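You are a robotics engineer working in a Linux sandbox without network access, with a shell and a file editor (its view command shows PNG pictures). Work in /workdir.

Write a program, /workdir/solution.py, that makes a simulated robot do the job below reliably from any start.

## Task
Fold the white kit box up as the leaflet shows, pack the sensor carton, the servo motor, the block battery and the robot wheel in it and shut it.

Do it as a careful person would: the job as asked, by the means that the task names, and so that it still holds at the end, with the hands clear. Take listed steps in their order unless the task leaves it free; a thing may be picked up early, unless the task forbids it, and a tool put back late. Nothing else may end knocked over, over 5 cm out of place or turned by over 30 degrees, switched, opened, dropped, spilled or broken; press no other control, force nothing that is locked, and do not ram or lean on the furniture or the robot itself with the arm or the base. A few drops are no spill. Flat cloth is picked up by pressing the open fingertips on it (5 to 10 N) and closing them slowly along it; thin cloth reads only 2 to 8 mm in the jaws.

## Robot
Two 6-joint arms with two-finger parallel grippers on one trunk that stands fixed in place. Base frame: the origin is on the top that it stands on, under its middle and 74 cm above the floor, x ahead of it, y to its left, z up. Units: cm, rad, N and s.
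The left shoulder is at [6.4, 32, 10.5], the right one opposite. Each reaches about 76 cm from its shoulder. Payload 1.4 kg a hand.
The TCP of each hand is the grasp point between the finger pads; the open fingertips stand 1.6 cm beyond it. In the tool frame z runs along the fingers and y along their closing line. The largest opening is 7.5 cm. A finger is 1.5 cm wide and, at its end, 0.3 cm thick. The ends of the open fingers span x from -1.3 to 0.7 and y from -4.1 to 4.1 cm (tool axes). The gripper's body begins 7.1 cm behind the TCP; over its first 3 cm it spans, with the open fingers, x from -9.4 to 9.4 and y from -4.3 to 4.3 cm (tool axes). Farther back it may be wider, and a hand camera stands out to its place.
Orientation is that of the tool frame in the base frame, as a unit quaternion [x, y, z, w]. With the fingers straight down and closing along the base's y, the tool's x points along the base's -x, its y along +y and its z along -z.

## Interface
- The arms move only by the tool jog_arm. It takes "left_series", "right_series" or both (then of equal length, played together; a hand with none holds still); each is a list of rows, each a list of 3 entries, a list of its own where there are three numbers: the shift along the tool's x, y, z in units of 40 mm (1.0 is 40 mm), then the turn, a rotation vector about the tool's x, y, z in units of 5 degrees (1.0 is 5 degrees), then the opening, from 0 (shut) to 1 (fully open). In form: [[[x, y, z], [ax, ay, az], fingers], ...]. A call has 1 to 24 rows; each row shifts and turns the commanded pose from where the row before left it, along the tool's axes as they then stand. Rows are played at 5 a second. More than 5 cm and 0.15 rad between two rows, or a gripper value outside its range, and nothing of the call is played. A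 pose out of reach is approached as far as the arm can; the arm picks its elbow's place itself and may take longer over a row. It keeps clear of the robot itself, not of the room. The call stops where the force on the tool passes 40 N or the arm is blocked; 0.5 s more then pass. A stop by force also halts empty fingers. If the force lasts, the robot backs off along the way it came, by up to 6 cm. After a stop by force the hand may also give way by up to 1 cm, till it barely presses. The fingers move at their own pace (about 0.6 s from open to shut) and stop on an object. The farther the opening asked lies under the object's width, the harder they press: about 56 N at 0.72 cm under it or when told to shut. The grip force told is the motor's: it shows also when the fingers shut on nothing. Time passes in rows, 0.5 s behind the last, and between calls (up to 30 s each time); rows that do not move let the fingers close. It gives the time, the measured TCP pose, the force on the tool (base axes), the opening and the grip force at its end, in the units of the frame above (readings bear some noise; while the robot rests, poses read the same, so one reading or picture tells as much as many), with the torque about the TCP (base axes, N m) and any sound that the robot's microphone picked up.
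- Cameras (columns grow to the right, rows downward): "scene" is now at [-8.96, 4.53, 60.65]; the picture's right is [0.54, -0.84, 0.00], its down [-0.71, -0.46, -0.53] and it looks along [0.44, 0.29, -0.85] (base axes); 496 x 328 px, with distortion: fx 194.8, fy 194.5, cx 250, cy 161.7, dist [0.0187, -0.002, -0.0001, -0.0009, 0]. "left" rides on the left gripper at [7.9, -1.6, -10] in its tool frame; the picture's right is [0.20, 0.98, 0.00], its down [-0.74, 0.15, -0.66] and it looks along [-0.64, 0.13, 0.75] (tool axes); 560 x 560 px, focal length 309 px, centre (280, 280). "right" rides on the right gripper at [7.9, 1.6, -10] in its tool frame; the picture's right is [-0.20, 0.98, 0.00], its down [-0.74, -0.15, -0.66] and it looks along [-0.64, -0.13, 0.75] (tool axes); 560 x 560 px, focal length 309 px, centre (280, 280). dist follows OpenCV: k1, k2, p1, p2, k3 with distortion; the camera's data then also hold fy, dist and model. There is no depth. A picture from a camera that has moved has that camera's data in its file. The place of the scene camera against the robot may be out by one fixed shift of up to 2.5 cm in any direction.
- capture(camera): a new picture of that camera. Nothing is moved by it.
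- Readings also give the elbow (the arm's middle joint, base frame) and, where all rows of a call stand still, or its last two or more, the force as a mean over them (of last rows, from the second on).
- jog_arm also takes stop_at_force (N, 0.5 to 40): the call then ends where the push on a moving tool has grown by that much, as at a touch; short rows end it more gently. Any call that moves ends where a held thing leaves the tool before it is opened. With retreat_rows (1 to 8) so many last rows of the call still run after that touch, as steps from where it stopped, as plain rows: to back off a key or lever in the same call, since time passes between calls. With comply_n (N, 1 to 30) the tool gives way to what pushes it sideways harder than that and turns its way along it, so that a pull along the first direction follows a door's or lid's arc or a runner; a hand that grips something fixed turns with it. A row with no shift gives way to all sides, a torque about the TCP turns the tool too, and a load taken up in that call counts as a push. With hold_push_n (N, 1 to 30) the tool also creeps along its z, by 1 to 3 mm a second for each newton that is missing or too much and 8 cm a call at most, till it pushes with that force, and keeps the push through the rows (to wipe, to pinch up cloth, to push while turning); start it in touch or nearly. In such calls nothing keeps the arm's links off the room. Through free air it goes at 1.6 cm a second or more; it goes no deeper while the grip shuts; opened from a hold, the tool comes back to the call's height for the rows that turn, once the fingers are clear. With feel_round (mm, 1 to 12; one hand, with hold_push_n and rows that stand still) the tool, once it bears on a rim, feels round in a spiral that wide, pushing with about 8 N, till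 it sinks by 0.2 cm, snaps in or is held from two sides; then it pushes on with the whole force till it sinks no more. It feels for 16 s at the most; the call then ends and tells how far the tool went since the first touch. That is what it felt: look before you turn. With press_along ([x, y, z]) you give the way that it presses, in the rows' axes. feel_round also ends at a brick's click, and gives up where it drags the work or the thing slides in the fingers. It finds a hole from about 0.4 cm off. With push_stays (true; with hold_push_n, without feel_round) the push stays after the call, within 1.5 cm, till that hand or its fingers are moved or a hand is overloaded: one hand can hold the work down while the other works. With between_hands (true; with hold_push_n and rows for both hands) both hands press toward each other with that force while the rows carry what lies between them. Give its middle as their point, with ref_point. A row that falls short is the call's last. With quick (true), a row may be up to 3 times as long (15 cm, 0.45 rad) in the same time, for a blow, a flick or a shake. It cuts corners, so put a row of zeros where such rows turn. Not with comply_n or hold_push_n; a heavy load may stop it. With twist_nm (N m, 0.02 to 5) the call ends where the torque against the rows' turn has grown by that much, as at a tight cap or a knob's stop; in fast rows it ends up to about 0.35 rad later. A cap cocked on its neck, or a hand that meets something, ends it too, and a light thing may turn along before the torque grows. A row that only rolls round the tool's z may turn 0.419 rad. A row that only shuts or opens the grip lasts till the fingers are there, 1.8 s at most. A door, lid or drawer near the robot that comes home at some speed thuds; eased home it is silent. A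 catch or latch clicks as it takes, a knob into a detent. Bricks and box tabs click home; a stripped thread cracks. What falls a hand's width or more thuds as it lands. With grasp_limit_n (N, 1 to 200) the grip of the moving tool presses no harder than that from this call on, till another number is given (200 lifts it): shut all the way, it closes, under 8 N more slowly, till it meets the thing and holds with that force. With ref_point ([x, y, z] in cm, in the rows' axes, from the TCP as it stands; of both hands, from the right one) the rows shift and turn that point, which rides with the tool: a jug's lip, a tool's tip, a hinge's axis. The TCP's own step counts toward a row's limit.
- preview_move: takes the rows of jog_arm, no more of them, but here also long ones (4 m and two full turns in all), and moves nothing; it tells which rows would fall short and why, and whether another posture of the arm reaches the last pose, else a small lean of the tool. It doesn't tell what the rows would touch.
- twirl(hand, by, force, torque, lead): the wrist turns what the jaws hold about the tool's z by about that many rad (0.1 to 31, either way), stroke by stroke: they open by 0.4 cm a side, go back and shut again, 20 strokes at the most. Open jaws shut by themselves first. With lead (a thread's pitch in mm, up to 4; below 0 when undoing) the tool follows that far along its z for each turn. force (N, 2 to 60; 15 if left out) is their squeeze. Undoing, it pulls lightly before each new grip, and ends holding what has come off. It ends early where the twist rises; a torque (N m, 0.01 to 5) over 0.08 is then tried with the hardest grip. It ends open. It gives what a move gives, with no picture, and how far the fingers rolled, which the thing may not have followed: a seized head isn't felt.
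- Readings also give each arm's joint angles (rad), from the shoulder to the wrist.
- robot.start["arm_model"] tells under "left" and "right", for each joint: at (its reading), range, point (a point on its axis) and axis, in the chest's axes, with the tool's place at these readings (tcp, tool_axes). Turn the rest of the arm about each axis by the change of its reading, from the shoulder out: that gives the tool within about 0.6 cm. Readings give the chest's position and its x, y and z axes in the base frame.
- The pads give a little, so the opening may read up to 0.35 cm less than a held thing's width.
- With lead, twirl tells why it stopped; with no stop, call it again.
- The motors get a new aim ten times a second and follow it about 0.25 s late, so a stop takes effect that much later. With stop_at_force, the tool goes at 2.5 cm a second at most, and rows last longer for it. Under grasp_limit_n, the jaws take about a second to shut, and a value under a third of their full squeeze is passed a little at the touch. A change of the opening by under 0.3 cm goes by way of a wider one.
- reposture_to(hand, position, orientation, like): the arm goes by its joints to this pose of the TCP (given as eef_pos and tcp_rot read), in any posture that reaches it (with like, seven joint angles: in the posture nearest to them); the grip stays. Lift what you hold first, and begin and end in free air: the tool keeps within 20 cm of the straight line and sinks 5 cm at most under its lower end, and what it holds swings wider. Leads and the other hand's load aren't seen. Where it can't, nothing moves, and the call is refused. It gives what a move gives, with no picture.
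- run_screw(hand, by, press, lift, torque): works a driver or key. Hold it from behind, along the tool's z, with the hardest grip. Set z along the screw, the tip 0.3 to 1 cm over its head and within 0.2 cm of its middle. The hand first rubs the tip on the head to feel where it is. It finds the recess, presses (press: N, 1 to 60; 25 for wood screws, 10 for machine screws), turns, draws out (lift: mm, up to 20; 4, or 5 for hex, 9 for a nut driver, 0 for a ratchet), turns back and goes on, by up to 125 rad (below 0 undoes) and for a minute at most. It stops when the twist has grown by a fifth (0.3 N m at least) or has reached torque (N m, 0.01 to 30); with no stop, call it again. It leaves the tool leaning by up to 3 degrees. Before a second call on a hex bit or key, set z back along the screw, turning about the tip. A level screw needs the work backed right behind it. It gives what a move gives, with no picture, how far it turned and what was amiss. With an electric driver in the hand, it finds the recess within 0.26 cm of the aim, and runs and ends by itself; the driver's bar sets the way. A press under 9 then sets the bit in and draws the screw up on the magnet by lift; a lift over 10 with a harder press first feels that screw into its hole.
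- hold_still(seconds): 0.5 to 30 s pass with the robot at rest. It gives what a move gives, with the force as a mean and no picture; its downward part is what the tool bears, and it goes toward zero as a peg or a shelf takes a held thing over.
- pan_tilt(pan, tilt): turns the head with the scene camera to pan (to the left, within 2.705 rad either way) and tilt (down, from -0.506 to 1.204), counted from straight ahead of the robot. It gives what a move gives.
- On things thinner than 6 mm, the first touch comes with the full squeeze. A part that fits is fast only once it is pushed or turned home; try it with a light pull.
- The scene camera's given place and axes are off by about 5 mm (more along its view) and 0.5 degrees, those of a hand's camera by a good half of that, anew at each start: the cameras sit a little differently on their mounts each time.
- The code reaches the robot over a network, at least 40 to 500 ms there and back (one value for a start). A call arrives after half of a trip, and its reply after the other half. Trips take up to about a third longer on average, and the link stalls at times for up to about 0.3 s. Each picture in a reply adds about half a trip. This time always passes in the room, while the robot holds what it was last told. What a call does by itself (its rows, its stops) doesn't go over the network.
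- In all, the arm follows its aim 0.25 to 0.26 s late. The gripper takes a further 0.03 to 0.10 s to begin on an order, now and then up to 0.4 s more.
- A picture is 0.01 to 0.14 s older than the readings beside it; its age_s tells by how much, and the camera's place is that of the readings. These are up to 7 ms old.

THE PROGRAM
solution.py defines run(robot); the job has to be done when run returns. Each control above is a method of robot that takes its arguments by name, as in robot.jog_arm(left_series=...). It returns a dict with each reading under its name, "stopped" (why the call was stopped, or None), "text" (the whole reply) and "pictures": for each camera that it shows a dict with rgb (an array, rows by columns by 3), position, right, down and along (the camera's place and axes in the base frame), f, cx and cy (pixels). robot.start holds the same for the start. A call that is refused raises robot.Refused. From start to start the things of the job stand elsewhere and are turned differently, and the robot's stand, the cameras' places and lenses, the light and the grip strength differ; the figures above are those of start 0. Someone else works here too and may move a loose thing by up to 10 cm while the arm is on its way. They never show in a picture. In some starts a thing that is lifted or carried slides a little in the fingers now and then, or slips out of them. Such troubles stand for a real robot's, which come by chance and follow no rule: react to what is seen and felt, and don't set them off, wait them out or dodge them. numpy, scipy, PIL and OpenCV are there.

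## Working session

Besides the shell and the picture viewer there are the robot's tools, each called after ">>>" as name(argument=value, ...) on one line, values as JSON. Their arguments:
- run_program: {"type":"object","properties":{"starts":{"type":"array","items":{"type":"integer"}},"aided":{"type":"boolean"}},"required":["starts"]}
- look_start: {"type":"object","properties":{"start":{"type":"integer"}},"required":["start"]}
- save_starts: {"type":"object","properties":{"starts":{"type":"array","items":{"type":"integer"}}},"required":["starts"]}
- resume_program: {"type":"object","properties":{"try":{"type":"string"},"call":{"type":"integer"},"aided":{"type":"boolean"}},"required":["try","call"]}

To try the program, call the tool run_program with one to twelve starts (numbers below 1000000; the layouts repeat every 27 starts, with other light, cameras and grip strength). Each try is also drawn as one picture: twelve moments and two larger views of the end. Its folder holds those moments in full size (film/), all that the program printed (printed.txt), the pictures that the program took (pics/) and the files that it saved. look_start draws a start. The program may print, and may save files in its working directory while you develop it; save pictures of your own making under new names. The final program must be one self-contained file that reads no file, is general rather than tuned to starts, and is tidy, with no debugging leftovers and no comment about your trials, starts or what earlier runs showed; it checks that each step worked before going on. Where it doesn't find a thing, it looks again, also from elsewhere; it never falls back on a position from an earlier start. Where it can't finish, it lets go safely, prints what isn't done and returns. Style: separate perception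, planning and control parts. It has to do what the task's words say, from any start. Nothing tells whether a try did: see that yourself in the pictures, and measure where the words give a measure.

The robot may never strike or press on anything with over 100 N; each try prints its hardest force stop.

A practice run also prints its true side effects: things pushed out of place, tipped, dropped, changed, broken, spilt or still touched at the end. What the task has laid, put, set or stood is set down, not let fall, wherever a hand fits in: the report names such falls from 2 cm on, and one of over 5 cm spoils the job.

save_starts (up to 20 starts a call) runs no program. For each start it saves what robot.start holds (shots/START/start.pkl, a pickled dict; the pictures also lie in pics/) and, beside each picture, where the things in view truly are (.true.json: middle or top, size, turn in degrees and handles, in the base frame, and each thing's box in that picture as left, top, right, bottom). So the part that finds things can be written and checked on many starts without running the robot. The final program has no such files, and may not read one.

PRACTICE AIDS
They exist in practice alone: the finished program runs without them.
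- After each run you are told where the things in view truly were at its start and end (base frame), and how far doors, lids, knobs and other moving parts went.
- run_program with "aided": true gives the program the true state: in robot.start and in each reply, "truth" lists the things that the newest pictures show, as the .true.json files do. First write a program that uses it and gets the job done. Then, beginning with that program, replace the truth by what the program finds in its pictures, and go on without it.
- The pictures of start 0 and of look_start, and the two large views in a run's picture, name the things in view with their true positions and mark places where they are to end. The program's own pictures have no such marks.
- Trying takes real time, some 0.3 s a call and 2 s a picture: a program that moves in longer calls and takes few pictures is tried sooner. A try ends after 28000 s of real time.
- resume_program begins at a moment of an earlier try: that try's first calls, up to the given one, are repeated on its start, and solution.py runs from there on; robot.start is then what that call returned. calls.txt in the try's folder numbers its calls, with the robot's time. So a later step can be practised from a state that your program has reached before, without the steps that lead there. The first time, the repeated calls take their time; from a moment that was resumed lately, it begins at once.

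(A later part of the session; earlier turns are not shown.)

```bash
cd /workdir && cat src/c_zplanner.py; cat /tmp/t15.txt | grep '##'
```

```text
class Planner:
    """Chooses the hand and the way to do a fold, and where the other hand holds the box down meanwhile."""

    ENOUGH, LEAST, MOST_LAG = 1.5, 0.3, 12.0

    def __init__(self, estimate, room):
        self.estimate, self.room, self.rng = estimate, room, np.random.default_rng(0)
        self.lenience = 0.0
        self.forgive()

    def forgive(self):
        self.misgivings, self.bad_holds = collections.Counter(), []

    def distrust(self, task, hand, option, amount):
        """Makes a way that has not worked less likely to be chosen again."""
        self.misgivings[type(task), task.name, hand, str(option)] += amount

    def reach(self, hand, tcp, axes, force):
        """For tool poses in the box frame: the joints' true angles, their aims under the load, and their margin."""
        heading = self.estimate.heading
        tcp, axes = self.estimate.origin + tcp @ heading.T, heading @ axes
        (q, margin), read = inverse(hand, tcp, axes), self.estimate.joints_for(hand, tcp, axes)
        points, joint_axes, _, _ = arm_chain(hand, q)
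        torques = np.stack([(np.cross(a, tcp - c) * (force @ heading.T)).sum(-1) for c, a in zip(points, joint_axes)], -1)
        give = torques / 100 / JOINT_STIFFNESS
        slack = np.min([read - JOINT_MIN, JOINT_MAX - read, read + give - JOINT_MIN, JOINT_MAX - read - give], (0, -1))
        lag = np.linalg.norm(forward(hand, q + give)[0] - tcp, axis=-1)
        return np.stack([q, read + give]), np.min([10 * margin + 0.5, 10 * slack, self.MOST_LAG - lag], 0)

    def space(self, hand, q, opening, panels, skip, shift=0 * X, spin=np.eye(3)):
        """The room that the arm has at these angles and aims, with the box moved so, and the balls that it then fills."""
        centres, radii = arm_balls(hand, q, opening)
        return np.min([self.room.fixed_clearance(centres[0], radii, BLADE_BALLS),
                       body_clearance(hand, centres, radii).min(0),
                       card_clearance((self.room.in_box_frame(centres[0, :, skip:]) - shift) @ spin, radii[skip:], panels)], 0), centres, radii

    def filled(self, hand, stops):
        """The balls that an arm fills at these stops and at their aims; with no stops, as it is parked."""
        if not stops:
            return PARKED_BALLS[hand]
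        *poses, opening = columns(stops)
        return occupied(*arm_balls(hand, self.reach(hand, *poses)[0], opening))

    def ways(self, task):
        """The ways in which a hand can follow one of a task's paths, best first: worth, hand, option, balls."""
        paths = task.paths
        if not paths:
            return []
        ends, (*poses, opening) = np.cumsum([len(path) for *_, path in paths]), columns([stop for *_, path in paths for stop in path])
        panels, found = raised_panels([task.still]), []
        for hand in task.hands:
            (q, margin), other = self.reach(hand, *poses), self.filled(OTHER[hand], task.partner)
            for (cost, option, path), a, b in zip(paths, np.r_[0, ends], ends):
                if margin[a:b].min() > self.LEAST:
                    gaps, centres, radii = self.space(hand, q[:, a:b], opening[a:b], panels, task.touching, *task.box_motion(path))
                    safety = min(margin[a:b].min(), gaps.min() + task.slack, self.ENOUGH)
                    if task.fetching:
                        safety = min(safety, self.room.box_clearance(*task.fetching[option[:2]], panels).min() - 0.5)
                    balls = np.vstack(centres[:, ::-2]), radii
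                    if safety > self.LEAST and (task.hold_on or mutual_clearance(occupied(centres[:, ::-2], radii), other) > ARMS_APART):
                        found.append((safety - cost - self.misgivings[type(task), task.name, hand, str(option)], hand, option, balls))
        return sorted(found, key=lambda way: -way[0])

    def holds(self, hand, task):
        """All ways for a hand to hold the box down for a task, best first: worth, places, axes, points, hovers and balls."""
        places, axes, points, cost = (np.concatenate(parts) for parts in zip(*map(hold_options, task.hold_on)))
        tcp = places - np.einsum('nij,nj->ni', axes, points)
        q, margin = self.reach(hand, tcp, axes, task.hold_force)
        on_the_way = [self.reach(hand, tcp + by, axes, 0 * Z) for by in hovers(places)[:-1]]
        for hover, room in on_the_way:
            margin = np.minimum(margin, room)
            if places[0, 2] > 1:
                margin = np.minimum(margin, body_clearance(hand, *arm_balls(hand, hover[0], 0.0)))
        ok = np.flatnonzero((margin > self.LEAST) & (self.room.table_margin(self.estimate.origin + places @ self.estimate.heading.T) > 2.5))
        gaps, centres, radii = self.space(hand, q[:, ok], 0.0, raised_panels(task.states, task.hold_clears), 0)
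        safety = np.min([margin[ok], gaps, centres[0, :, TIP_BALLS:BLADE_BALLS, 2].min(1) - 0.7], 0)
        cost = cost + np.maximum(q[0, :, 0] - 1.7, 0) + sum(np.linalg.norm(places - place, axis=1) < 2.5 for arm, place in self.bad_holds if arm == hand)
        worth = np.minimum(safety, self.ENOUGH) - cost[ok] - 0.03 * np.linalg.norm(places[ok] - task.near, axis=1)
        order = [i for i in np.argsort(-worth) if safety[i] > self.LEAST]
        balls = np.concatenate(centres[:, order, BLADE_BALLS:-1], 1), np.tile(radii[BLADE_BALLS:-1], 2)
        worth, order = worth[order], ok[order]
        return worth, places[order], axes[order], points[order], np.array([hover[0, order] for hover, _ in on_the_way]), balls

    def with_holder(self, ways, task):
        """The best of these ways together with a place for the other hand."""
        best, holds = (-np.inf, None), {}
        for worth, hand, option, (centres, radii) in ways:
            if OTHER[hand] not in holds:
                holds[OTHER[hand]] = self.holds(OTHER[hand], task)
            value, places, axes, points, hover, (held, sizes) = holds[OTHER[hand]]
            swept = centres[:, BLADE_BALLS:-1].reshape(-1, 3), np.tile(radii[BLADE_BALLS:-1], len(centres))
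            hopeful = np.flatnonzero(worth + value > best[0] + 0.05)
            thick, heavy = swept[1] > 3, sizes > 3
            coarse = mutual_clearance((held[hopeful][:, heavy], sizes[heavy]), (swept[0][thick][::3], swept[1][thick][::3]))
            for chunk in np.array_split(hopeful[coarse > ARMS_APART], max(1, (coarse > ARMS_APART).sum() // 30)):
                if not len(chunk) or worth + value[chunk[0]] < best[0] + 0.05:
                    break
                gap = mutual_clearance((held[chunk], sizes), swept) - ARMS_APART
                if task.holder_moves:
                    gap = np.minimum(gap, 1.5 * mutual_clearance(arm_balls(OTHER[hand], hover[:, chunk], 0.0), (centres[0], radii)).min(0))
                total = np.where(gap > 0, worth + value[chunk] + np.minimum(gap / 1.5 - self.ENOUGH, 0), -np.inf)
                i = chunk[total.argmax()]
                if total.max() > best[0]:
                    best = total.max(), (hand, option, Stop(places[i], axes[i], 0.0, points[i], task.hold_force))
        return best

    def choose(self, task):
        """The worth of the best way to do a task, and that way: hand, option and the other hand's hold."""
        if any(self.room.table_margin(self.estimate.origin + self.estimate.heading @ point) < 1.5 for point in task.backed):
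            return -np.inf, None
        cramped = max(0.5 - self.room.card_room(self.estimate.origin + task.sweep @ self.estimate.heading.T)[1].min(initial=9), 0)
        ways = [(worth - 1.5 * cramped, *way) for worth, *way in self.ways(task)]
        if task.sequel:
            sequels = [task.sequel(*way[1:3]) for way in ways]
            worths = {sequel: self.choose(sequel)[0] - self.ENOUGH * bool(sequel.hold_on) for sequel in set(sequels)}
            ways = sorted(((way[0] + min(worths[sequel] - 0.5, 0) / 2, *way[1:]) for way, sequel in zip(ways, sequels)
                           if np.isfinite(worths[sequel])), key=lambda way: -way[0])
        if task.hold_on:
            return self.with_holder(ways, task)
        return (ways[0][0], (*ways[0][1:3], None)) if ways else (-np.inf, None)

    def grips(self, hand, part, others):
        """The ways in which a hand can take a part up from among others, each with a cost and the balls that the arm fills."""
        found, solids = [], [Solid(other.corners()) for other in others]
        for option in itertools.product(range(0, 360, 30 if part.round else 90), (0, -15, 15, -30, 30)):
            grip = part.grip(*option).seen_from(part.place, part.axes)
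            q = self.estimate.joints_for(hand, grip.tcp + np.outer((0, 3, Pack.HEIGHT), Z), np.array([grip.axes] * 3))
            centres, radii = arm_balls(hand, q, grip.opening)
            reach = 10 * min(inverse(hand, grip.tcp + Pack.HEIGHT * Z, grip.axes)[1], np.minimum(q - JOINT_MIN, JOINT_MAX - q).min())
            room = min(self.room.fixed_clearance(centres[:, BLADE_BALLS:], radii[BLADE_BALLS:]).min(), body_clearance(hand, centres, radii).min(),
                       mutual_clearance((centres, radii), PARKED_BALLS[OTHER[hand]]).min() - ARMS_APART)
            gap = min([(solid.distance(centres) - radii).min() for solid in solids] + [1])
            if min(reach, room) > self.LEAST:
                found.append((abs(option[1]) / 40 + max(1 - reach, 0) + 1.5 * max(0.5 - gap, 0), option, (centres, radii)))
        return found

    def outlooks(self, hand, focus, distances, other, count=3000):
        """Random free postures in which a hand's camera has this point in view above the fingers."""
        rng = np.random.default_rng(self.rng.integers(1 << 30))
        R = turn(Z, rng.uniform(0, 2 * np.pi, count)) @ turn(Y, rng.uniform(0, 1, count) + np.pi) @ turn(Z, rng.uniform(0, 2 * np.pi, count))
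        ray = unit(np.c_[rng.uniform(-0.45, 0.45, count), rng.uniform(-0.55, -0.3, count), np.ones(count)]) @ CAMERA_AXES[hand].T
        p = focus - np.einsum('nij,nj->ni', R, CAMERA_PLACE[hand] + rng.uniform(*distances, (count, 1)) * ray)
        q = self.estimate.joints_for(hand, p, R)
        steep = np.einsum('nj,nj->n', R[:, 2], ray) < -0.65
        ok = np.flatnonzero((inverse(hand, p, R)[1] > 0.05) & (np.minimum(q - JOINT_MIN, JOINT_MAX - q).min(1) > 0.1) & steep)
        ok = ok[self.room.clearance(hand, q[ok], 4.0, other, self.room.panels()) > 2.5]
        return q[ok], p[ok], R[ok]

    def calibration_postures(self, hand, other, count=5):
        """Low postures with the box in view that tell the most about an arm's errors."""
        estimate = self.estimate
        q = self.rng.uniform([-1.4, -0.6, 0.9, -0.3, 0.6, -1.9], [1.5, 1.0, 2.5, 1.45, 2.5, 1.9], (120000, 6))
        p, R = forward(hand, q)
        eyes = p + R @ CAMERA_PLACE[hand]
        x, y, z = np.einsum('nij,ni->jn', R @ CAMERA_AXES[hand], estimate.origin - eyes)
        in_view = (abs(x) < 0.3 * z) & (abs(y + 0.4 * z) < 0.2 * z) & (np.linalg.norm(estimate.origin - eyes, axis=1) < 32)
        ok = np.flatnonzero(in_view & (abs(p[:, 2] - 10) < 4) & (R[:, 2, 2] < -0.6) & (abs(p[:, 0] - 23) < 15))[:400]
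        ok = ok[self.room.clearance(hand, q[ok], FULL_OPENING, other, []) > 2.9][:150]
        observations = [estimate.observation(hand, q[i], eyes[i]) for i in ok]
        at_tips = np.vstack([np.zeros(39)] + [estimate.observation(hand, q[i], p[i])[:3] for i in ok])
        P, noise, chosen = estimate.covariance, 2 * np.diag(estimate.PICTURE_SPREAD ** 2), []
        for _ in range(min(count, len(ok))):
            after = [P - P @ H.T @ np.linalg.solve(H @ P @ H.T + noise, H @ P) for H in observations]
            best = np.argmin(np.tensordot(after, at_tips.T @ at_tips))
            P = after[best]
            chosen.append(q[ok[best]])
        return sorted(chosen, key=lambda q: q[5])

    def overlook(self, hand, place, now, other, elsewhere=False):
        """A posture from which the hand's camera looks steeply down on this place, or None."""
        q, p, R = self.outlooks(hand, place, (23, 30), other)
        steepness = unit(p + R @ CAMERA_PLACE[hand] - place)[:, 2]
        effort = np.linalg.norm(q - now, axis=1)
        return q[(effort / 10 - 3 * steepness + 3 * elsewhere * (effort < 0.8)).argmin()] if len(q) else None

    def viewpoint(self, hand, hinges, now, other, elsewhere=False):
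        """A posture, not far from the present one, from which the box and these hinges show well."""
        placed, estimate = fold(self.estimate.angles), self.estimate
        focus = np.mean([PANELS[name].outline.mean(0) @ placed[name][0][:, :2].T + placed[name][1] for name in hinges] or [-3 * X], 0)
        q, p, R = self.outlooks(hand, estimate.origin + estimate.heading @ (0.75 * focus), (22, 30), other)
        effort = np.linalg.norm((q - now) * [1.5, 1.5, 1.2, 1, 1, 0.5], axis=1)
        costs = {}
        for i in np.argsort(effort + 9 * elsewhere * (effort < 0.7))[:320 if elsewhere else 120:4]:
            view = View.planned(hand, p[i], R[i])
            hide_own_hand(view, p[i], R[i], 0.0)
            hide_robot(view, [other])
            doubt, points = estimate.doubt_after(view, hand, q[i], hinges)
            costs[i] = doubt + 300 / (points + 1) + effort[i] / 4
        return q[min(costs, key=costs.get)] if costs else None

    def worth_at(self, tasks, pose=None):
        """How well each of these tasks goes with the box where it is, or at this pose, up to the first that does not go."""
        estimate = copy.copy(self.estimate)
        estimate.x = np.r_[estimate.x[:36], estimate.x[36:] if pose is None else pose]
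        planner, worths = copy.copy(self), []
        planner.estimate, planner.room = estimate, copy.copy(self.room)
        planner.room.estimate = estimate
        if pose is not None:
            planner.forgive()
        for task in tasks:
            worth = planner.choose(task)[0] - self.ENOUGH * bool(task.hold_on)
            if worth < task.least_worth - self.lenience:
                break
            worths.append(worth)
        return worths


class Moves:
    """The poses on the table to which the box can be slid from where it is, and the ways there."""

    AXES = np.arange(12, 39, 2), np.arange(-34, 35, 2), np.radians(np.arange(0, 360, 10))
    SWEET_SPOT = np.array([26, 0])

    def __init__(self, estimate, room):
        self.room, self.now, self.poses = room, estimate.x[36:].copy(), np.stack(np.meshgrid(*self.AXES, indexing='ij'), -1).reshape(-1, 3)
        placed = fold(estimate.angles)
        rim = np.vstack([np.linspace(panel.outline, np.roll(panel.outline, 1, 0), 4)[1:].reshape(-1, 2) @ placed[name][0][:, :2].T + placed[name][1]
                         for name, panel in PANELS.items()])
        rim = rim[np.unique((rim / [2, 2, 6]).round(), axis=0, return_index=True)[1]]
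        things, feet = (gaps.min(-1) for gaps in room.card_room(self.placed(rim)))
        self.footing = room.table_margin(self.placed(PANELS['bottom'].outline @ np.eye(2, 3))).min(-1)
        self.free = (things > 1.5) & (feet > -3) & (self.footing > 1)
        toll = 1 + 15 * np.maximum(2 - things, 0) + np.maximum(1 - feet, 0) + 2 * np.maximum(-1 - self.footing, 0)
        reach = self.reach(Slide(estimate.angles, np.zeros((1, 3))))
        toll += np.maximum(np.hypot(self.poses[:, 0] - 24, self.poses[:, 1] / 2.2) - 9, 0) / 3 + 8 * np.clip(1 - reach, 0, 2)
        self.free &= reach > 0.8
        index = np.arange(len(self.poses)).reshape([len(axis) for axis in self.AXES])
        links = []
        for step in itertools.product((-1, 0, 1), repeat=3):
            a, b = index.ravel(), np.roll(index, step, (0, 1, 2)).ravel()
            length = self.apart(self.poses[a], self.poses[b])
            links.append(np.c_[length * (toll[a] + toll[b]) / 2, a, b][length < 5])
        cost, a, b = np.vstack(links).T
        self.cost, self.before = dijkstra(coo_matrix((cost, (a.astype(int), b.astype(int)))), return_predecessors=True,
                                          indices=self.apart(self.poses, self.now).argmin())

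    @staticmethod
    def apart(a, b):
        return np.hypot(np.linalg.norm((a - b)[..., :2], axis=-1), 24 * np.sin((a - b)[..., 2] / 2))

    def placed(self, points):
        return points @ np.swapaxes(turn(Z, self.poses[:, 2]), 1, 2) + (self.poses * [1, 1, 0])[:, None]

    def reach(self, slide):
        """How well the better hand can grip a wall at each pose."""
        margins = [np.zeros(len(self.poses))]
        for hand, (_, option) in itertools.product(HANDS, slide.options[::2]):
            grip = slide.legs(*option)[1][0]
            tcp, axes = self.placed(grip.tcp[None])[:, 0], turn(Z, self.poses[:, 2]) @ grip.axes
            nearest_corner = np.linalg.norm((tcp[:, None] + np.array([(-9, 0, -8), (9, 0, -11)]) @ np.swapaxes(axes, 1, 2) - shoulder(hand))[..., :2], axis=2).min(1)
            margins.append(np.minimum(10 * inverse(hand, tcp, axes)[1], nearest_corner - 12))
        return np.max(margins, 0)

    def promising(self, tasks):
        """Well spread poses, those first that bring the work between the arms at the least effort."""
        work = self.placed(np.mean([task.near for task in tasks], 0)[None])[:, 0, :2]
        facing = turn(Z, self.poses[:, 2]) @ np.mean([task.facing for task in tasks], 0)
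        cost = np.linalg.norm((work - self.SWEET_SPOT) / [4, 8], axis=1) - 2 * facing[:, 0] + self.cost / 60
        cost -= 2 * tasks[0].crosswise * np.minimum(abs(np.sin(self.poses[:, 2])), 0.85)
        backed = [point for task in tasks for point in task.backed]
        cost[~self.free | (self.room.table_margin(self.placed(np.array([0 * X] + backed))).min(1) < 2.5)] = np.inf
        while np.isfinite(cost.min()):
            best = cost.argmin()
            yield best
            distance = self.apart(self.poses, self.poses[best])
            cost += np.where(distance < 3, np.inf, 1.5 * np.exp(-(distance / 7) ** 2))

    def way_to(self, goal):
        """The poses on the way to a goal, in the box's present frame."""
        nodes = [goal]
        while self.before[nodes[-1]] >= 0:
            nodes.append(self.before[nodes[-1]])
        way = np.vstack([self.now, self.poses[nodes[-2::-1] or [goal]]]) - self.now
        way[:, 2] = np.unwrap(way[:, 2])
        way[1:-1] = (way[:-2] + way[1:-1] + way[2:]) / 3
        return way[1:] @ turn(Z, self.now[2])
```

```bash
cd /workdir && sed -n '/^def arm_balls/,/def route/p' src/c_plan.py; grep -n -B1 -A14 "^def hand_balls\|^BLADE_BALLS\|^TIP_BALLS" src/c_plan.py | head -50; sed -n 112,150p src/c_shapes.py
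```

```text
def arm_balls(hand, q, opening):
    """Centres and radii of balls that fill an arm; the fingertips come first."""
    points, axes, p, R = arm_chain(hand, q)
    fingers = np.repeat(FINGER_BALLS, 2, 0)
    balls = np.vstack([fingers, HAND_BALLS * [1, -SIDE[hand], 1, 1]])
    local = np.broadcast_to(balls[:, :3], (*np.shape(opening), len(balls), 3)).copy()
    local[..., :len(fingers), 1] = (fingers[:, 1] + np.asarray(opening)[..., None] / 2) * np.resize([1, -1], len(fingers))
    links = [points[4] + 7.2 * SIDE[hand] * axes[4], (points[3] + points[4]) / 2]
    links += [points[3] + t * (points[2] - points[3]) for t in np.linspace(0, 1, 6)]
    links += [points[2] + t * (points[1] - points[2]) for t in np.linspace(0.2, 1, 5)]
    centres = np.concatenate([p[..., None, :] + local @ np.swapaxes(R, -1, -2), np.stack(links, -2)], -2)
    return centres, np.r_[balls[:, 3], 3.8, 4.4, 4.4, [3.8] * 4, 6.2, [3.8] * 5]


PARKED_BALLS = {hand: arm_balls(hand, PARKED, FULL_OPENING) for hand in HANDS}
ARMS_APART = 1.3


def occupied(centres, radii):
    """All balls that count toward the other arm, given those at an arm's stops and those at its aims."""
    (true, aimed), fingers = centres, 2 * len(FINGER_BALLS)
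    return np.vstack([*true, *aimed[:, fingers:]]), np.r_[np.tile(radii, len(true)), np.tile(radii[fingers:] - 0.7, len(aimed))]


class Solid:
    """A convex body, given by its faces."""

    def __init__(self, corners):
        self.faces = np.unique(ConvexHull(corners).equations.round(4), axis=0)

    def distance(self, points):
        return functools.reduce(np.maximum, (points @ face[:3] + face[3] for face in self.faces))


def raised_panels(states, names=tuple(PANELS)):
    """The panels that stand off the table in any of these states of the box, each with its placement."""
    found = {}
    for angles in states:
        for name in names:
            R, t = placement(name, angles)
            corners = PANELS[name].outline @ R[:, :2].T + t
            if corners[:, 2].max() > 0.35:
                found[name, corners.round(1).tobytes()] = PANELS[name], R, t, corners.min(0), corners.max(0)
    return list(found.values())


def card_clearance(centres, radii, panels, enough=3.0):
    """The least room between these panels and each set of balls in the box frame."""
    points, sizes = centres.reshape(-1, 3), np.broadcast_to(radii, centres.shape[:-1]).ravel()
    gaps = np.full(len(points), enough)
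    low = np.flatnonzero(points[:, 2] - sizes < max([high[2] for *_, high in panels], default=0) + enough)
    points, sizes = points[low], sizes[low]
    for panel, R, t, lowest, highest in panels:
        near = np.flatnonzero(np.maximum(lowest - points, points - highest).max(1) < sizes + enough)
        local = (points[near] - t) @ R
        beside = (local[:, :2] @ panel.normals.T - (panel.outline * panel.normals).sum(1)).max(1, initial=0)
        gaps[low[near]] = np.minimum(gaps[low[near]], np.hypot(beside, local[:, 2] - CARD / 2) - CARD / 2 - sizes[near])
    return gaps.reshape(centres.shape[:-1]).min(-1, initial=enough)


def body_clearance(hand, centres, radii):
    """Room toward the mast, the arm's own upper arm and the feet of both arms."""
    own = len(radii) - 11
    hand_balls, upper_arm = (centres[..., :own, :], radii[:own]), (centres[..., -4:, :], np.array([4, 4.5, 5.5, 7]))
    feet = [np.hypot(np.linalg.norm(centres[..., :own, :2] - shoulder(arm)[:2], axis=-1), np.maximum(centres[..., :own, 2] - top, 0)) - size
            for arm, top, size in ((hand, 8, FOOT_RADIUS - 1.5), (OTHER[hand], 12, FOOT_RADIUS))]
    feet += [np.linalg.norm(np.maximum(abs(centres[..., :own, :] - shoulder(hand) * [1, 1, 0]) - FOOT_PLATE, 0), axis=-1) - 0.5]
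    return np.min([(np.linalg.norm(centres[..., :2], axis=-1) - MAST_RADIUS - np.minimum(radii, 4.4)).min(-1),
                   mutual_clearance(hand_balls, upper_arm), (np.min(feet, 0) - radii[:own]).min(-1)], 0)


def mutual_clearance(a, b):
    squares = (a[0] ** 2).sum(-1)[..., :, None] + (b[0] ** 2).sum(-1)[..., None, :] - 2 * a[0] @ np.swapaxes(b[0], -1, -2)
    return (np.sqrt(np.maximum(squares, 0)) - a[1][:, None] - b[1]).min((-1, -2))


class Room:
    """What the arms have to keep clear of."""

    def __init__(self, estimate):
        self.estimate, self.solids, self.walls, self.table_edges = estimate, {}, [], []
        self.rng = np.random.default_rng(0)

    def furnish(self, edges, kinds):
        """Takes in the table's edges and what lies beyond each."""
        self.table_edges, self.walls = edges, [edge - 0.5 * Z for edge, kind in zip(edges, kinds) if kind == 'wall']
        for (a, b, c), kind in zip(edges, kinds):
            if kind == 'bench':
                self.solids['bench', a, b] = Solid(block((80, 300, 12), (-c - 44, 0)) @ turn(Z, np.arctan2(b, a)).T)

    def table_margin(self, points):
        return np.min([points[..., :2] @ edge[:2] + edge[2] for edge in self.table_edges] + [0 * points[..., 0] + 50], 0)

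    def card_room(self, points):
        """Room for card at these points toward the things that stand about, and toward the robot's feet."""
        things = [points[..., :2] @ wall[:2] + wall[2] for wall in self.walls] + [solid.distance(points) for solid in self.solids.values()]
        feet = np.min([np.linalg.norm(points[..., :2] - foot[:2], axis=-1) - radius
                       for foot, radius in ((0 * X, 3.8), (shoulder('left'), 5), (shoulder('right'), 5))], 0)
        return np.min(things + [np.where(points[..., 2] > 1.5, feet - 0.5, 50)], 0), feet

    def fixed_clearance(self, centres, radii, low=0):
        """Room toward the table, the walls and the things that stand about; the first `low` balls may be on the table."""
        gaps = [centres[..., 2] - CARD + 9 * (np.arange(len(radii)) < low)] + [centres[..., :2] @ wall[:2] + wall[2] for wall in self.walls]
        return (np.min(gaps + [solid.distance(centres) for solid in self.solids.values()], 0) - radii).min(-1)

    def in_box_frame(self, points):
        return (points - self.estimate.origin) @ self.estimate.heading

    def box_clearance(self, centres, radii, panels):
        return card_clearance(self.in_box_frame(centres), radii, panels)

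    def panels(self):
        """The raised panels; a lid that is down may spring up again."""
        angles = self.estimate.angles
        return raised_panels([angles] + [{**angles, **SPRUNG_LID}] * bool(angles['lid'] > 75))

    def clearance(self, hand, q, opening, other, panels):
        balls = arm_balls(hand, q, opening)
        return np.min([self.fixed_clearance(*balls), body_clearance(hand, *balls) + 1, self.box_clearance(*balls, panels),
                       mutual_clearance(balls, other) - 0.5], 0)

    def route(self, hand, start, goal, opening, other, margin=2.0):
57-                      [(-4.4, 0, -11.6, 3.8), (-4.4, 0, -16.6, 3.8), (0.5, 0, -12, 2), (4.2, 0.8, -12, 1.8), (8.3, 1.6, -10.7, 2.4)])
58:TIP_BALLS, BLADE_BALLS = 6, 12
59-MAST_RADIUS, FOOT_RADIUS, FOOT_PLATE = 4.5, 7.5, np.array([4, 10.5, 2])
60-
61-
62-def arm_balls(hand, q, opening):
63-    """Centres and radii of balls that fill an arm; the fingertips come first."""
64-    points, axes, p, R = arm_chain(hand, q)
65-    fingers = np.repeat(FINGER_BALLS, 2, 0)
66-    balls = np.vstack([fingers, HAND_BALLS * [1, -SIDE[hand], 1, 1]])
67-    local = np.broadcast_to(balls[:, :3], (*np.shape(opening), len(balls), 3)).copy()
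68-    local[..., :len(fingers), 1] = (fingers[:, 1] + np.asarray(opening)[..., None] / 2) * np.resize([1, -1], len(fingers))
69-    links = [points[4] + 7.2 * SIDE[hand] * axes[4], (points[3] + points[4]) / 2]
70-    links += [points[3] + t * (points[2] - points[3]) for t in np.linspace(0, 1, 6)]
71-    links += [points[2] + t * (points[1] - points[2]) for t in np.linspace(0.2, 1, 5)]
72-    centres = np.concatenate([p[..., None, :] + local @ np.swapaxes(R, -1, -2), np.stack(links, -2)], -2)
    they spring to if the work fails. With `holder_moves`, the other hand comes or goes while this one is at its last stop.
    """

    hold_on, hold_force, options, backed, least_worth, touching, hands = (), -20 * Z, (), (), -0.6, BLADE_BALLS, HANDS
    hold_clears, slack, dwell, sequel, partner, retry_cost, crosswise = tuple(PANELS), 0.0, 0, None, (), 0.1, False
    undone, holder_moves, fetching = {}, False, {}

    def __init__(self, angles, name):
        self.name, self.outcome, self.sequels = name, {}, {}
        self.hinges = next((group for group in HINGE_GROUPS if name in group), ())
        self.angles = self.still = dict(angles)
        self.states, self.near, self.facing = [self.angles], np.zeros(3), np.zeros(3)

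    def legs(self, *option):
        raise NotImplementedError

    def box_motion(self, path):
        """How the box is shifted and turned at the stops of a path."""
        return 0 * X, np.eye(3)

    def follow_up(self, kind, *arguments):
        """The task of this kind that goes on from here without a break."""
        if arguments not in self.sequels:
            self.sequels[arguments] = kind(self.angles, *arguments)
        return self.sequels[arguments]

    @property
    def after(self):
        return {**self.angles, **{name: angle for name, (angle, _) in self.outcome.items()}}

    def sweep(self):
        """The corners of the card that it raises."""
        moved = [list(PANELS)[i] for hinge in self.hinges for i in CARRIED[hinge]]
        corners = np.vstack([np.zeros(3)] + [panel.outline @ R[:, :2].T + t for panel, R, t, *_ in raised_panels(self.states + [self.after], moved)])
        return corners[corners[:, 2] > 2]

    def paths(self):
```

```bash
cd /workdir && tools/o.sh 054 157 745 1100 | cut -c1-135 | head -40; cat /tmp/t15.txt | grep '##'
```

```text
slid t748 [0.4 5.3 11.7] F[0 -1 5.] box [21.4, -13.7] 100.0 t0 est [19.9 -13.8 9.1]
== FrontRoll front wall t748 
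ready t767 [0.3 l -1 2 20 30] hold [-4 0.] lean 15 box [21.4, -13.7] 100.0
bent t791 [7.1 1.5 5 ] F[-0 -5 -12.] w2.21 IW=107 S+=89 fe+=87 S-=89
shut t793 [7.3 1.4 4.9] F[0 -4 -8.] FW=45 IW=109 fe-=85 fe+=85
left t796 [1.1 7 15.2] F[0 1 3.] FW=33 WT=3 fe-=89 S+=82 fe+=90 S-=80
== FrontRoll front wall t796 
ready t803 [0.2 l -1 0 33 30] hold [-4 0.] lean 15 IW=62
 ! call 440 jog_arm row 2 (left hand): the force on the tool passed its limit at 40 [[1.2, -0.3, 0.7], [1.4, -0.8, 1.6]]
BLOCKED stopped in row 2 (left hand): the force on the tool passed its limit at 40 N (th t826 FW=90 WT=13 IW=122 fe-=90 S+=85 fe+=90 S-
== move ('back ear', 1) t834 FW=41 WT=4 IW=67 fe-=88 S+=82 S-=80 box [17.2, -15.3] 103.0
goal [28 -16 150.01] 2.3 30 t834 
ready t855 [1.0 r S+ 1 15] FW=26 IW=90
slid t872 [1.9 9.1 13.3] F[2 1 4.] FW=39 WT=4 IW=69 S+=82 box [30.3, -15.6] -123.0 t0 est [28.7 -15.9 146.8]
== FrontRoll front wall t872 
ready t889 [0.5 l 1 -2 40 -15] hold [-4 0.] lean 42 box [30.3, -15.6] -123.0
bent t918 [4.9 -2.1 5 ] F[-4 2 -13.] w2.21 IW=76 fe-=136 fe+=137
shut t919 [5.6 -1.8 5.3] F[-1 2 -11.] IW=74 fe-=139 box [30.5, -15.6] -123.0
 ! left hand out of reach row 1 (row 1: the arm can't take that pose from this posture; short by 0.0 cm and 0.07 rad)
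left t929 [3.9 -7.9 11.9] F[-0 -0 -1.] FW=58 IW=69 fe-=89 fe+=90
== FrontRoll front wall t929 
ready t935 [0.6 l 1 -2 40 -15] hold [-4 0.] lean 42 WT=4
 ! call 514 jog_arm row 2 (left hand): the held thing left the tool; the commanded p [[1.8, -3.9, 0.7], [-1.2, 0.5, 0.3]]
bent t958 [5.9 -2.4 0.4] F[-1 -0 3.] w2.48 FW=82 fe-=146 fe+=146
shut t960 [6.7 -2.4 0.8] F[1 -0 5.] w0.65 FW=88 WT=26 IW=154 fe-=106 BW=2 fe+=105 box [30.9, -15.6, 0.3] -121.0 t1
top t980 [3.9 6.1 6.9] F[-2 -0 -7.] fe-=114 BW=-1 S+=72 fe+=129 box [31.9, -14.5, 1.0] -123.0 t6
eased t984 [7.2 -3.3 1 ] F[-0 1 4.] w0.51 FW=92 fe-=119 BW=1 S+=16 fe+=108 be+=88 S-=65 box [31.8, -12.8, 0.6] -124.0 t3
eased t987 [7.2 -3.2 1.1] F[-0 1 4.] w0.50 S+=12 fe+=96 be-=88 box [32.1, -12.6, 0.7] -124.0 t4
rocked t991 [6.7 -2.1 1.8] F[-0 -0 0.] w0.50 FW=87 fe-=108 S+=32 S-=68 box [32.2, -13.5, 0.8] -122.0 t4
left t1004 [8.7 -5.5 12.4] F[0 -1 2.] FW=50 WT=12 IW=93 fe-=90 fe+=98 box [32.6, -14.3] -123.0
== Square ('side', 1) t1004 
ready t1014 [1.5 r S+ -1 0] S+=38 fe+=96
left t1025 [2.2 7.5 11.1] F[0 0 3.] 
== Square ('side', 1) t1025 
ready t1031 [1.4 r S+ -1 0] 
left t1043 [-5.7 9.4 11.4] F[0 0 1.] 
== Square ('side', 1) t1043 
ready t1048 [1.3 r S+ -1 0] 
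left t1060 [-2.7 7.8 10.9] F[0 0 1.] 
== Square ('side', 1) t1060 
```

```bash
cd /workdir && sed -n 50,58p src/c_plan.py; cat > /tmp/q.py <<'E'
exec(open('/workdir/tools/lib.py').read())
A={**dict.fromkeys(HINGES,0.),**dict.fromkeys(WALLS,89),**dict.fromkeys(FRONT_EARS+BACK_EARS,90),'inner wall':15}
t=FrontRoll(A,'front wall'); P=raised_panels([A],WALLS)
def clear(stops):
    out=[]
    for s in stops:
        pts=np.array([(b,f*(s.opening/2+th/2),z) for f in (1,-1) for z,b,th in np.vstack([np.linspace(p,q,6) for p,q in zip(FINGER_SECTIONS,FINGER_SECTIONS[1:])])])@s.axes.T+s.tcp
        z=[np.interp(8,np.abs(p[:,1]),p[:,2],right=99) for p in (pts[:18],pts[24:42])]; out.append(min(z)-4.9)
    return min(out)
for v in (-2,0,2):
    print('blades 1 v',v,[(a,round(clear(sum(t.legs(1,v,28,a)[:3],[])),1),round(clear(sum(t.legs(1,v,28,a)[3:],[])),1)) for a in (-30,-15,-7,0,7,15,30)])
E
python3 /tmp/q.py | sed 's/np.float64//g'; for r in runs/04[6-9]_* runs/05[0-4]_*; do [ -f $r/out.txt ] && awk -v r=${r#runs/} '/^== FrontRoll/{f=1;next} /^==/{f=0} f&&/^ready/{o=$0; sub(/.*ready +t[0-9]+ /,"",o); sub(/hold.*/,"",o); printf "\n%s %s",r,o} f&&/^(shut|BLOCKED|left)/{o=$0; gsub(/ +/," ",o); if ($1=="left") {sub(/.* w[-0-9.]+/,"left",o)}; gsub(/ (S|fe|be)[+-]=[0-9]+/,"",o); sub(/box.*/,"",o); sub(/ t[0-9]+/,"",o); printf "| %s",substr(o,1,70)} f&&/^top/{printf "|top"} f&&/click/{printf "*"}' $r/out.txt; done | awk '{c[$1]++; if (c[$1]<=2) print}' | cut -c1-190
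```

```text
# Balls that fill a finger (from its inner face), the hand and its camera: x, y, z, radius.
FINGER_BALLS = np.array([(0.1, 0.1, 1.1, 0.5), (0, 0.2, -0.7, 0.6), (-1.8, 0.2, -0.8, 0.6),
                         (-0.2, 0.5, -2.8, 0.9), (-2.4, 0.5, -2.8, 0.9), (-4.6, 0.5, -3.1, 0.9)] +
                        [(x, 1.3, -5.7, 1.5) for x in (-8.1, -5.6, -3.1, -0.6)])
HAND_BALLS = np.array([(x, y, -8.4, 2.0) for x in (-7.5, -4.4, -1.2) for y in (-2.8, 2.8)] +
                      [(-4.4, 0, -11.6, 3.8), (-4.4, 0, -16.6, 3.8), (0.5, 0, -12, 2), (4.2, 0.8, -12, 1.8), (8.3, 1.6, -10.7, 2.4)])
TIP_BALLS, BLADE_BALLS = 6, 12
blades 1 v -2 [(-30, (94.1), (94.1)), (-15, (94.1), (94.1)), (-7, (94.1), (94.1)), (0, (94.1), (94.1)), (7, (-1.0), (94.1)), (15, (-2.4), (0.2)), (30, (-5.0), (-2.4))]
blades 1 v 0 [(-30, (94.1), (94.1)), (-15, (7.3), (7.5)), (-7, (1.1), (3.5)), (0, (-0.2), (2.3)), (7, (-1.3), (1.2)), (15, (-2.5), (0.1)), (30, (-4.6), (-2.0))]
blades 1 v 2 [(-30, (8.1), (8.6)), (-15, (1.5), (3.8)), (-7, (0.3), (2.6)), (0, (-1.0), (1.6)), (7, (-2.1), (0.7)), (15, (-3.0), (-0.3)), (30, (-4.5), (-2.0))]

046_start103 [0.4 l -1 2 28 15] | shut [6.2 2.1 2.7] F[-0. -1. -2.] w0.87 WT=52 IW=124|top*| left 
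046_start106 [1.4 r 1 0 28 0] | shut [ 5.9 -0.5 3.8] F[ 0. 0. -11.] w1.54 IW=119 WT=23|top*| left WT=79 
046_start107 [1.0 l -1 0 28 15] | shut [ 5.6 -0.3 5.3] F[ 0. -4. -13.] w0.00 FW=90 WT=53 IW=29| left FW=45 WT=17 IW=-2 
046_start107 [1.1 l 1 0 28 0] | shut [ 6.3 -0.1 2.6] F[ 1. 0. -1.] w0.81 FW=91 WT=56 IW=123| BLOCKED the arm does not reach there WT=58 
046_start81 [1.4 r 1 0 28 0] | BLOCKED stopped in row 4 (left hand): the arm was blocked (hand on som
046_start81 [1.6 l -1 0 40 0] | shut [6. 2.2 3.3] F[ 1. -2. -5.] w0.89 WT=47 IW=125|top|top*| left WT=80 
046_start84 [0.6 l -1 0 28 15] | shut [6.3 0.2 1.8] F[1. 0. 1.] w0.89 IW=109 WT=72|top*| left IW=96 
046_start86 [0.9 l -1 0 28 15] | shut [ 6. -0.1 3.9] F[-0. -1. -5.] w1.54 WT=22 IW=121|top*| left
046_start88 [1.0 r 1 0 28 0] | shut [6.1 0.2 2.8] F[-0. -1. -5.] w0.89 WT=51 IW=124|top*| left WT=84 
046_start95 [0.9 r 1 0 28 0] | shut [ 6.4 -0.4 2.6] F[ 0. 0. -2.] w0.87 FW=91 WT=55 IW=123|top*| left WT=80 | BLOCKED the | BLOCKED the | BLOCKED stopped in row 10 (right hand): the force on
046_start95 [0.6 l -1 -2 40 -15] | shut [ 6.3 -3.3 2.2] F[ 0. 3. -0.] w0.86 |top|top|top| left WT=94 LID=-1
046_start97 [1.3 l -1 0 28 0] | shut [6.3 0. 1.9] F[ 0. -0. 0.] w0.85 FW=90 WT=69 IW=111| BLOCKED the arm does not reach there 
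046_start97 [1.4 l -1 0 40 15] | shut [ 6.2 -0.1 1.1] F[1. 0. 3.] w0.84 FW=90 WT=67 IW=113 |top| BLOCKED the arm does not reach there 
046_start98 [0.8 l -1 0 28 0] | shut [6.1 0. 4.7] F[ -1. 1. -12.] w0.96 WT=7 IW=124| BLOCKED the arm does not reach there WT=57 IW=122 
046_start99 [0.5 r 1 0 28 0] | shut [ 5.9 -0.1 3. ] F[ 1. -0. -5.] w1.72 WT=33 IW=118| left WT=13 IW=62
046_start99 [0.2 r 1 0 40 0] | shut [ 6. -0.1 4.6] F[ -1. -1. -13.] w1.11 WT=7 IW=119|top*| left WT=79 
050_start108 [0.4 r 1 0 28 0] | shut [ 6.3 -0. 2.2] F[ 0. -0. -1.] w0.83 WT=55 IW=123|top|top*| left 
050_start109 [0.2 r 1 2 28 0] | shut [6.2 1.7 4.7] F[ -1. -0. -11.] w1.03 WT=3 IW=124| BLOCKED the arm does not reach there FW=84 WT=11 IW=112 
050_start109 [0.4 r 1 0 40 0] | BLOCKED stopped in row 24 (right hand): the force on the tool passed i
050_start111 [0.6 l -1 0 28 0] | shut [6.1 0. 2.8] F[ 0. 0. -3.] w1.00 IW=125 WT=47|top*| left 
050_start112 [1.3 l -1 0 28 0] | shut [6.2 0.3 4.7] F[-1. 1. -6.] w1.03 WT=2 IW=124 |top|top|top| left WT=71 IW=107 | BLOCKED the 
050_start112 [0.8 l -1 0 40 0] | shut [6.4 0.3 1.1] F[ 1. -1. 4.] w0.83 FW=90 WT=62 IW=118 BW=2 |top*| left WT=83
050_start113 [0.7 l 1 0 28 0] | shut [ 5.1 -0.3 5.4] F[ -0. -2. -10.] w0.00 IW=59| left FW=54 IW=33
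050_start113 [0.3 l -1 -2 28 -15] | shut [ 6.1 -1.3 3.6] F[ 1. -0. -5.] w1.48 WT=29 IW=120|top*| left 
050_start115 [0.9 r 1 0 28 0] | shut [ 6.2 -0.2 2.7] F[-0. -0. -3.] w0.82 FW=91 WT=54 IW=124|top*| left 
050_start119 [1.5 r 1 0 20 0] | shut [ 6.3 -0. 2.7] F[-0. -0. -3.] w0.86 WT=52 IW=125|top*| left 
050_start121 [0.4 l -1 -2 28 -15] | shut [ 5.7 -1.6 4.4] F[-0. 1. -9.] w1.74 IW=117| left FW=50 WT=5 IW=61 
050_start121 [0.7 r 1 2 40 0] | shut [6.3 2.3 2.3] F[ 0. -1. -2.] w0.00| left FW=34 IW=57 
050_start124 [1.0 l -1 0 28 0] | shut [6. 0.1 3.8] F[-0. 1. -7.] w1.57 WT=23 IW=119|top*| left 
050_start129 [0.7 l -1 0 28 0] | shut [6.2 0.1 3. ] F[-0. 0. -4.] w1.04 WT=45 IW=125|top*| left WT=86 | BLOCKED the arm does not reach there | BLOCKED the arm does not reach there 
050_start133 [0.3 r -1 -2 20 -15] | shut [ 6.3 -1.4 2.6] F[ 1. -1. -2.] w0.87 IW=125 WT=51|top*| left WT=85 | BLOCKED the 
054_start137 [0.9 l -1 0 28 0] | shut [6.5 0.2 2.4] F[ 0. 0. -1.] w0.82 IW=124 WT=55|top|top*| left 
054_start141 [0.6 l -1 -2 28 0] | shut [ 4.5 -1.6 5.1] F[ 0. 0. -10.] w0.02 WT=18 IW=30| left FW=62 WT=12 IW=24
054_start141 [1.0 l -1 0 28 0] | shut [ 6.5 -0.2 0.7] F[ 1. -0. 5.] w0.84 WT=56 IW=123 |top*| left WT=84 
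054_start143 [0.2 r 1 2 28 0] | shut [6.2 2.1 1.7] F[ 1. -0. 1.] w0.82 WT=57 IW=122|top|top*| left 
054_start147 [0.9 l -1 0 28 15] | BLOCKED stopped in row 2 (left hand): the force on the tool passed its
054_start147 [1.1 l -1 0 40 0] | shut [ 5.5 -0.4 1.6] F[2. 0. 2.] w0.83 WT=56 |top|top|top| left FW=55 WT=33 IW=73 
054_start148 [0.3 r 1 0 28 -15] | BLOCKED stopped in row 2 (right hand): the force on the tool passed it
054_start148 [0.3 r 1 2 28 0] | shut [6.4 1.9 1.7] F[1. 0. 2.] w0.81 FW=91 WT=57 IW=122|top*| left 
054_start149 [0.6 r 1 2 28 15] | shut [6.6 2.2 1.7] F[ 1. -0. 1.] w0.80 WT=57 IW=122|top|top|top| left FW=53 WT=39 IW=73 
054_start149 [0.8 r 1 0 33 0] | shut [6.5 0.2 1.8] F[ 1. -0. 2.] w0.82 FW=90 WT=60 IW=120|top| BLOCKED the arm does not reach there 
054_start152 [1.1 l -1 0 28 15] | shut [ 5.6 -0. 2.3] F[ 1. 0. -0.] w0.89 WT=53 IW=124|top*| left WT=82
054_start153 [0.8 r -1 -2 28 0] | shut [ 6.4 -1.9 1.4] F[ 1. -0. 3.] w0.83 WT=56 IW=123|top*| left 
054_start154 [0.8 r 1 2 28 0] | shut [6.1 1.9 2. ] F[1. 0. 1.] w0.81 IW=124 WT=55|top|top|top| left IW=76 FW=53 WT=33 
054_start154 [0.5 r 1 0 40 0] | shut [5.7 0.3 1.9] F[ 1. -0. 1.] w0.83 IW=123 FW=91 WT=56 |top| BLOCKED stopped in row 2 (left hand): the force on the tool passed its
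054_start157 [0.3 l -1 2 20 30] | shut [7.3 1.4 4.9] F[ 0. -4. -8.] w0.01 FW=45 IW=109| left FW=33 WT=3
054_start157 [0.2 l -1 0 33 30] | BLOCKED stopped in row 2 (left hand): the force on the tool passed its
054_start158 [0.6 l -1 2 28 15] | shut [4.5 1.6 2. ] F[3. 1. 1.] w0.89 WT=55 IW=123 |top|top|top| left FW=52 WT=32 IW=75 
054_start158 [1.3 l -1 0 40 0] | shut [ 6.6 -0.1 1.9] F[ 0. -0. 1.] w0.81 FW=91 WT=57 IW=122|top*| left 
```

```bash
cd /workdir && for s in 149 154 158 137 143; do echo "=== $s"; tools/o.sh 054 $s | sed -n '/== FrontRoll/,$p' | sed -n '/^shut/,/^left/p' | sed '/^left/q' | sed -E 's/ [bf]e[+-]=[0-9]+//g; s/ t[0-9]{3,4}//; s/out of reach row . \(row .: the arm//' | cut -c1-100 | paste - - ; done; cat > /tmp/q.py <<'E'
exec(open('/workdir/tools/lib.py').read())
import re
for s in (147,149,154,158,137,143,141,152,153):
    log,S=load('054_start%d'%s); txt=open('runs/054_start%d/out.txt'%s).read(); o=''
    for m in list(re.finditer(r'^top +t(\d+)',txt,re.M))[:3]:
        i=call_at(log,float(m[1])-.5); E=estimate_at(S,i); r=log[i][2]; 
        for h in sorted(HANDS,key=lambda h:-r[h+'_gripper_width']):
            q=inverse(h,np.array(r[h+'_eef_pos']),Rotation.from_quat(r[h+'_tcp_rot']).as_matrix())[0]; p,R=E.true_pose(h,q); R=E.heading.T@R
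            o+=' %s x%s'%(h[0],R[:,0].round(1)) if r[h+'_gripper_width']>.3 else ' z%s |'%R[:,2].round(1)
    print(s,re.sub(' +',' ',o))
E
python3 /tmp/q.py; grep '##' /tmp/t15.txt
```

```text
=== 149
shut [6.6 2.2 1.7] F[1 -0 1.] w0.80 WT=57 IW=122	top [6.8 -7.9 5.8] F[5 0 -3.] BW=2 box [16.5, 12.6, 3.2] -16.0 t21
eased [6.7 1.1 4.3] F[-2 2 -1.] w0.90 WT=48 BW=0 box [17.2, 12.6, 0.3] -18.0 t1	eased [6.6 1.2 4.4] F[-2 1 -3.] w0.88 WT=45 box [17.3, 12.6] -18.0
rocked [6.5 1.3 4.6] F[-2 -0 -5.] w0.98 WT=39 box [17.4, 12.6] -17.0	top [7 -7.2 5.5] F[-2 1 1.] WT=42 IW=125 box [17.7, 12.7] -19.0
eased [6.6 1.2 4.6] F[-1 0 -5.] w0.80 WT=59 IW=120 box [17.7, 12.7] -20.0	eased [6.6 1.2 4.6] F[-2 0 -5.] w0.84 WT=67 IW=113 box [17.7, 12.6] -20.0
rocked [6.5 1.2 4.6] F[-1 0 -5.] w0.83 box [17.7, 12.8] -19.0	top [6.9 -7.5 5.7] F[2 -0 -2.] box [17.9, 12.8] -20.0
eased [6.5 1.2 4.6] F[-1 0 -5.] w0.95 WT=71 IW=102 box [17.9, 12.7] -21.0	eased [6.5 1.2 4.6] F[-1 0 -4.] w0.94 
rocked [6.3 1.2 4.5] F[-1 1 -4.] w0.86 WT=68 IW=112 box [17.8, 12.9] -20.0	left [12 12.2 8.8] F[0 1 1.] FW=53 WT=39 IW=73 S+=82 box [18.0, 14.5] -14.0
=== 154
shut [6.1 1.9 2 ] F[1 0 1.] w0.81 IW=124 WT=55	top [7.5 -7.3 9.7] F[9 2 -11.] IW=121 BW=4 S-=88 WT=58 box [27.1, 1.4, 2.5] -26.0 t17
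eased [7.3 1.9 4.1] F[-4 -2 -2.] w0.98 IW=126 BW=1 S-=92 WT=43 box [27.1, 1.5] -22.0	eased [7.4 1.7 4.3] F[-4 -2 -4.] w0.97 WT=38 box [27.0, 1.5] -23.0
rocked [7.5 1.4 4.6] F[-4 -2 -6.] w0.95 WT=35 box [26.9, 1.4] -24.0	top [7.3 -6.8 5.6] F[0 0 -1.] S+=88 WT=41 box [27.6, 1.7] -29.0
eased [7.3 1.3 4.6] F[-3 -2 -6.] w0.83 WT=43 box [27.6, 1.7] -29.0	eased [7.2 1.3 4.6] F[-3 -2 -6.] w0.85 WT=40
rocked [7.1 1.5 4.5] F[-3 -2 -6.] w0.85 WT=44 box [27.7, 1.7] -28.0	top [7.3 -6.7 5.6] F[-0 0 -0.] WT=46 box [27.6, 1.4] -29.0
eased [7.4 1.4 4.6] F[-3 -2 -6.] w0.89 IW=124 S-=87 WT=42	eased [7.5 1.3 4.6] F[-3 -2 -6.] w0.86 WT=40 box [27.6, 1.4] -30.0
rocked [7.2 1.4 4.7] F[-3 -3 -7.] w0.86 WT=38 box [27.8, 1.5] -29.0	left [6.2 9.3 13.4] F[-0 -0 3.] IW=76 FW=53 S+=80 S-=79 WT=33 box [28.2, 3.3] -23.0
=== 158
shut [4.5 1.6 2 ] F[3 1 1.] w0.89 WT=55 IW=123 box [27.5, -23.9] 160.0	top [6.7 -4.8 5.9] F[0 -0 -0.] WT=58 IW=122 box [28.0, -21.3] 161.0 t1
eased [6.7 2.1 2 ] F[-0 0 1.] w0.84 box [27.9, -21.4] 161.0 t1	eased [6.7 2.1 2 ] F[-0 0 1.] w0.84 box [27.9, -21.4, 0.3] 161.0 t1
rocked [6.4 2.1 2.1] F[-0 -0 0.] w0.82 box [27.8, -21.7, 0.5] 162.0 t2	top [6.6 -5 5.9] F[1 -0 -1.] box [28.0, -21.4, 0.5] 162.0 t2
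eased [6.8 1.9 2.1] F[-1 0 0.] w0.82 box [28.0, -21.4, 0.4] 162.0 t2	eased [6.8 1.8 2.1] F[-1 1 0.] w0.82 box [28.0, -21.4, 0.5] 162.0 t2
rocked [6.4 2.1 2.4] F[-1 -1 -1.] w0.84 box [27.8, -21.7, 0.5] 163.0 t2	top [6.5 -4.9 5.8] F[1 -0 -1.] box [28.0, -21.4, 0.5] 162.0 t2
eased [6.7 1.9 2.4] F[-1 -0 -1.] w0.84 box [28.1, -21.4, 0.5] 162.0 t2	eased [6.7 1.9 2.4] F[-1 -0 -0.] w0.84 
rocked [6.6 2 2.5] F[-1 -1 -1.] w0.83 box [28.0, -21.5, 0.4] 162.0 t2	left [3.6 10 12.1] F[-1 0 0.] FW=52 WT=32 IW=75 S-=81 S+=80 box [28.2, -20.9] 162.0
=== 137
shut [6.5 0.2 2.4] F[0 0 -1.] w0.82 IW=124 S-=87 WT=55 S+=87	top [6.5 -5 5.6] F[3 1 -2.] IW=122 WT=57 box [24.8, -14.3] 171.0 t1
eased [6.1 0 2.5] F[-0 -0 -0.] w0.85 IW=111 WT=69 box [24.7, -14.3] 171.0	eased [6.1 0 2.4] F[-0 -0 0.] w0.83 
rocked [5.9 -0 2.2] F[-0 -0 -0.] w0.91 IW=103 WT=78 box [24.6, -14.6] 172.0	top [6.4 -4.7 5.7] F[3 1 -1.] box [24.6, -14.5] 172.0
 ! heard click, click	eased [6.1 -0 2.1] F[-0 -0 -0.] w0.88 IW=97 S-=89 WT=83 S+=89 box [24.5, -14.4] 171.0
eased [6.1 0 2.1] F[-0 -0 -0.] w0.88 	left [-2 4.3 14.4] F[-1 -0 -2.] 
=== 143
shut [6.2 2.1 1.7] F[1 -0 1.] w0.82 WT=57 IW=122	top [7.1 -7.4 5.8] F[2 -0 -2.] box [23.7, 13.7, 0.4] -10.0 t1
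eased [6.4 2.1 3.1] F[-0 -1 -0.] w0.88 WT=69 IW=111 S+=88 S-=88 box [23.7, 13.8] -10.0	eased [6.5 1.9 3.1] F[-0 -0 -1.] w0.89 WT=75 IW=105 box [23.8, 13.7] -10.0
rocked [6.1 1.6 3.1] F[0 1 0.] w0.91 WT=79 IW=101 box [23.6, 14.2, 0.3] -8.0 t1	top [7 -7.3 5.6] F[1 -0 -1.] box [23.8, 14.1, 0.3] -9.0 t1
 ! heard click, click	eased [6.1 1.7 3.2] F[0 0 -0.] w0.91 WT=86 IW=94 box [23.9, 14.1] -10.0
eased [6.1 1.7 3.2] F[0 0 -0.] w0.92 WT=90 IW=90 box [23.9, 14.0] -11.0	left [0.1 -3.5 11.8] F[0 0 1.] box [24.2, 14.5] -10.0
147  l x[-0. 0.8 0.6] z[-0.4 -0.4 -0.8] | l x[-0. 0.8 0.6] z[-0.4 -0.5 -0.8] | l x[0. 0.7 0.7] z[-0.3 -0.6 -0.8] |
149  r x[ 0.1 -0.8 0.7] z[ 0.7 -0.3 -0.6] | r x[ 0. -0.7 0.7] z[ 0.7 -0.3 -0.6] | r x[ 0. -0.7 0.7] z[ 0.7 -0.3 -0.6] |
154  r x[ 0.1 -0.8 0.6] z[ 0.7 -0.3 -0.7] | r x[-0. -0.7 0.7] z[ 0.6 -0.3 -0.7] | r x[-0. -0.7 0.7] z[ 0.6 -0.3 -0.7] |
158  l x[ 0. 0.8 -0.6] z[ 0.6 0.5 -0.6] | l x[-0. 0.8 -0.6] z[ 0.6 0.5 -0.6] | l x[-0. 0.8 -0.6] z[ 0.6 0.5 -0.6] |
137  l x[-0. 0.8 -0.6] z[ 0.6 0.5 -0.6] | l x[-0. 0.8 -0.6] z[ 0.6 0.5 -0.6] |
143  r x[ 0. -0.9 0.5] z[ 0.7 -0.3 -0.6] | r x[ 0. -0.9 0.5] z[ 0.7 -0.3 -0.6] |
141  l x[ 0. 0.8 -0.6] z[ 0.7 -0. -0.7] |
152  l x[-0. 1. 0.3] z[-0.4 -0.6 -0.7] |
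153  r x[-0. 1. 0.] z[ 0.6 -0.5 -0.6] |
```

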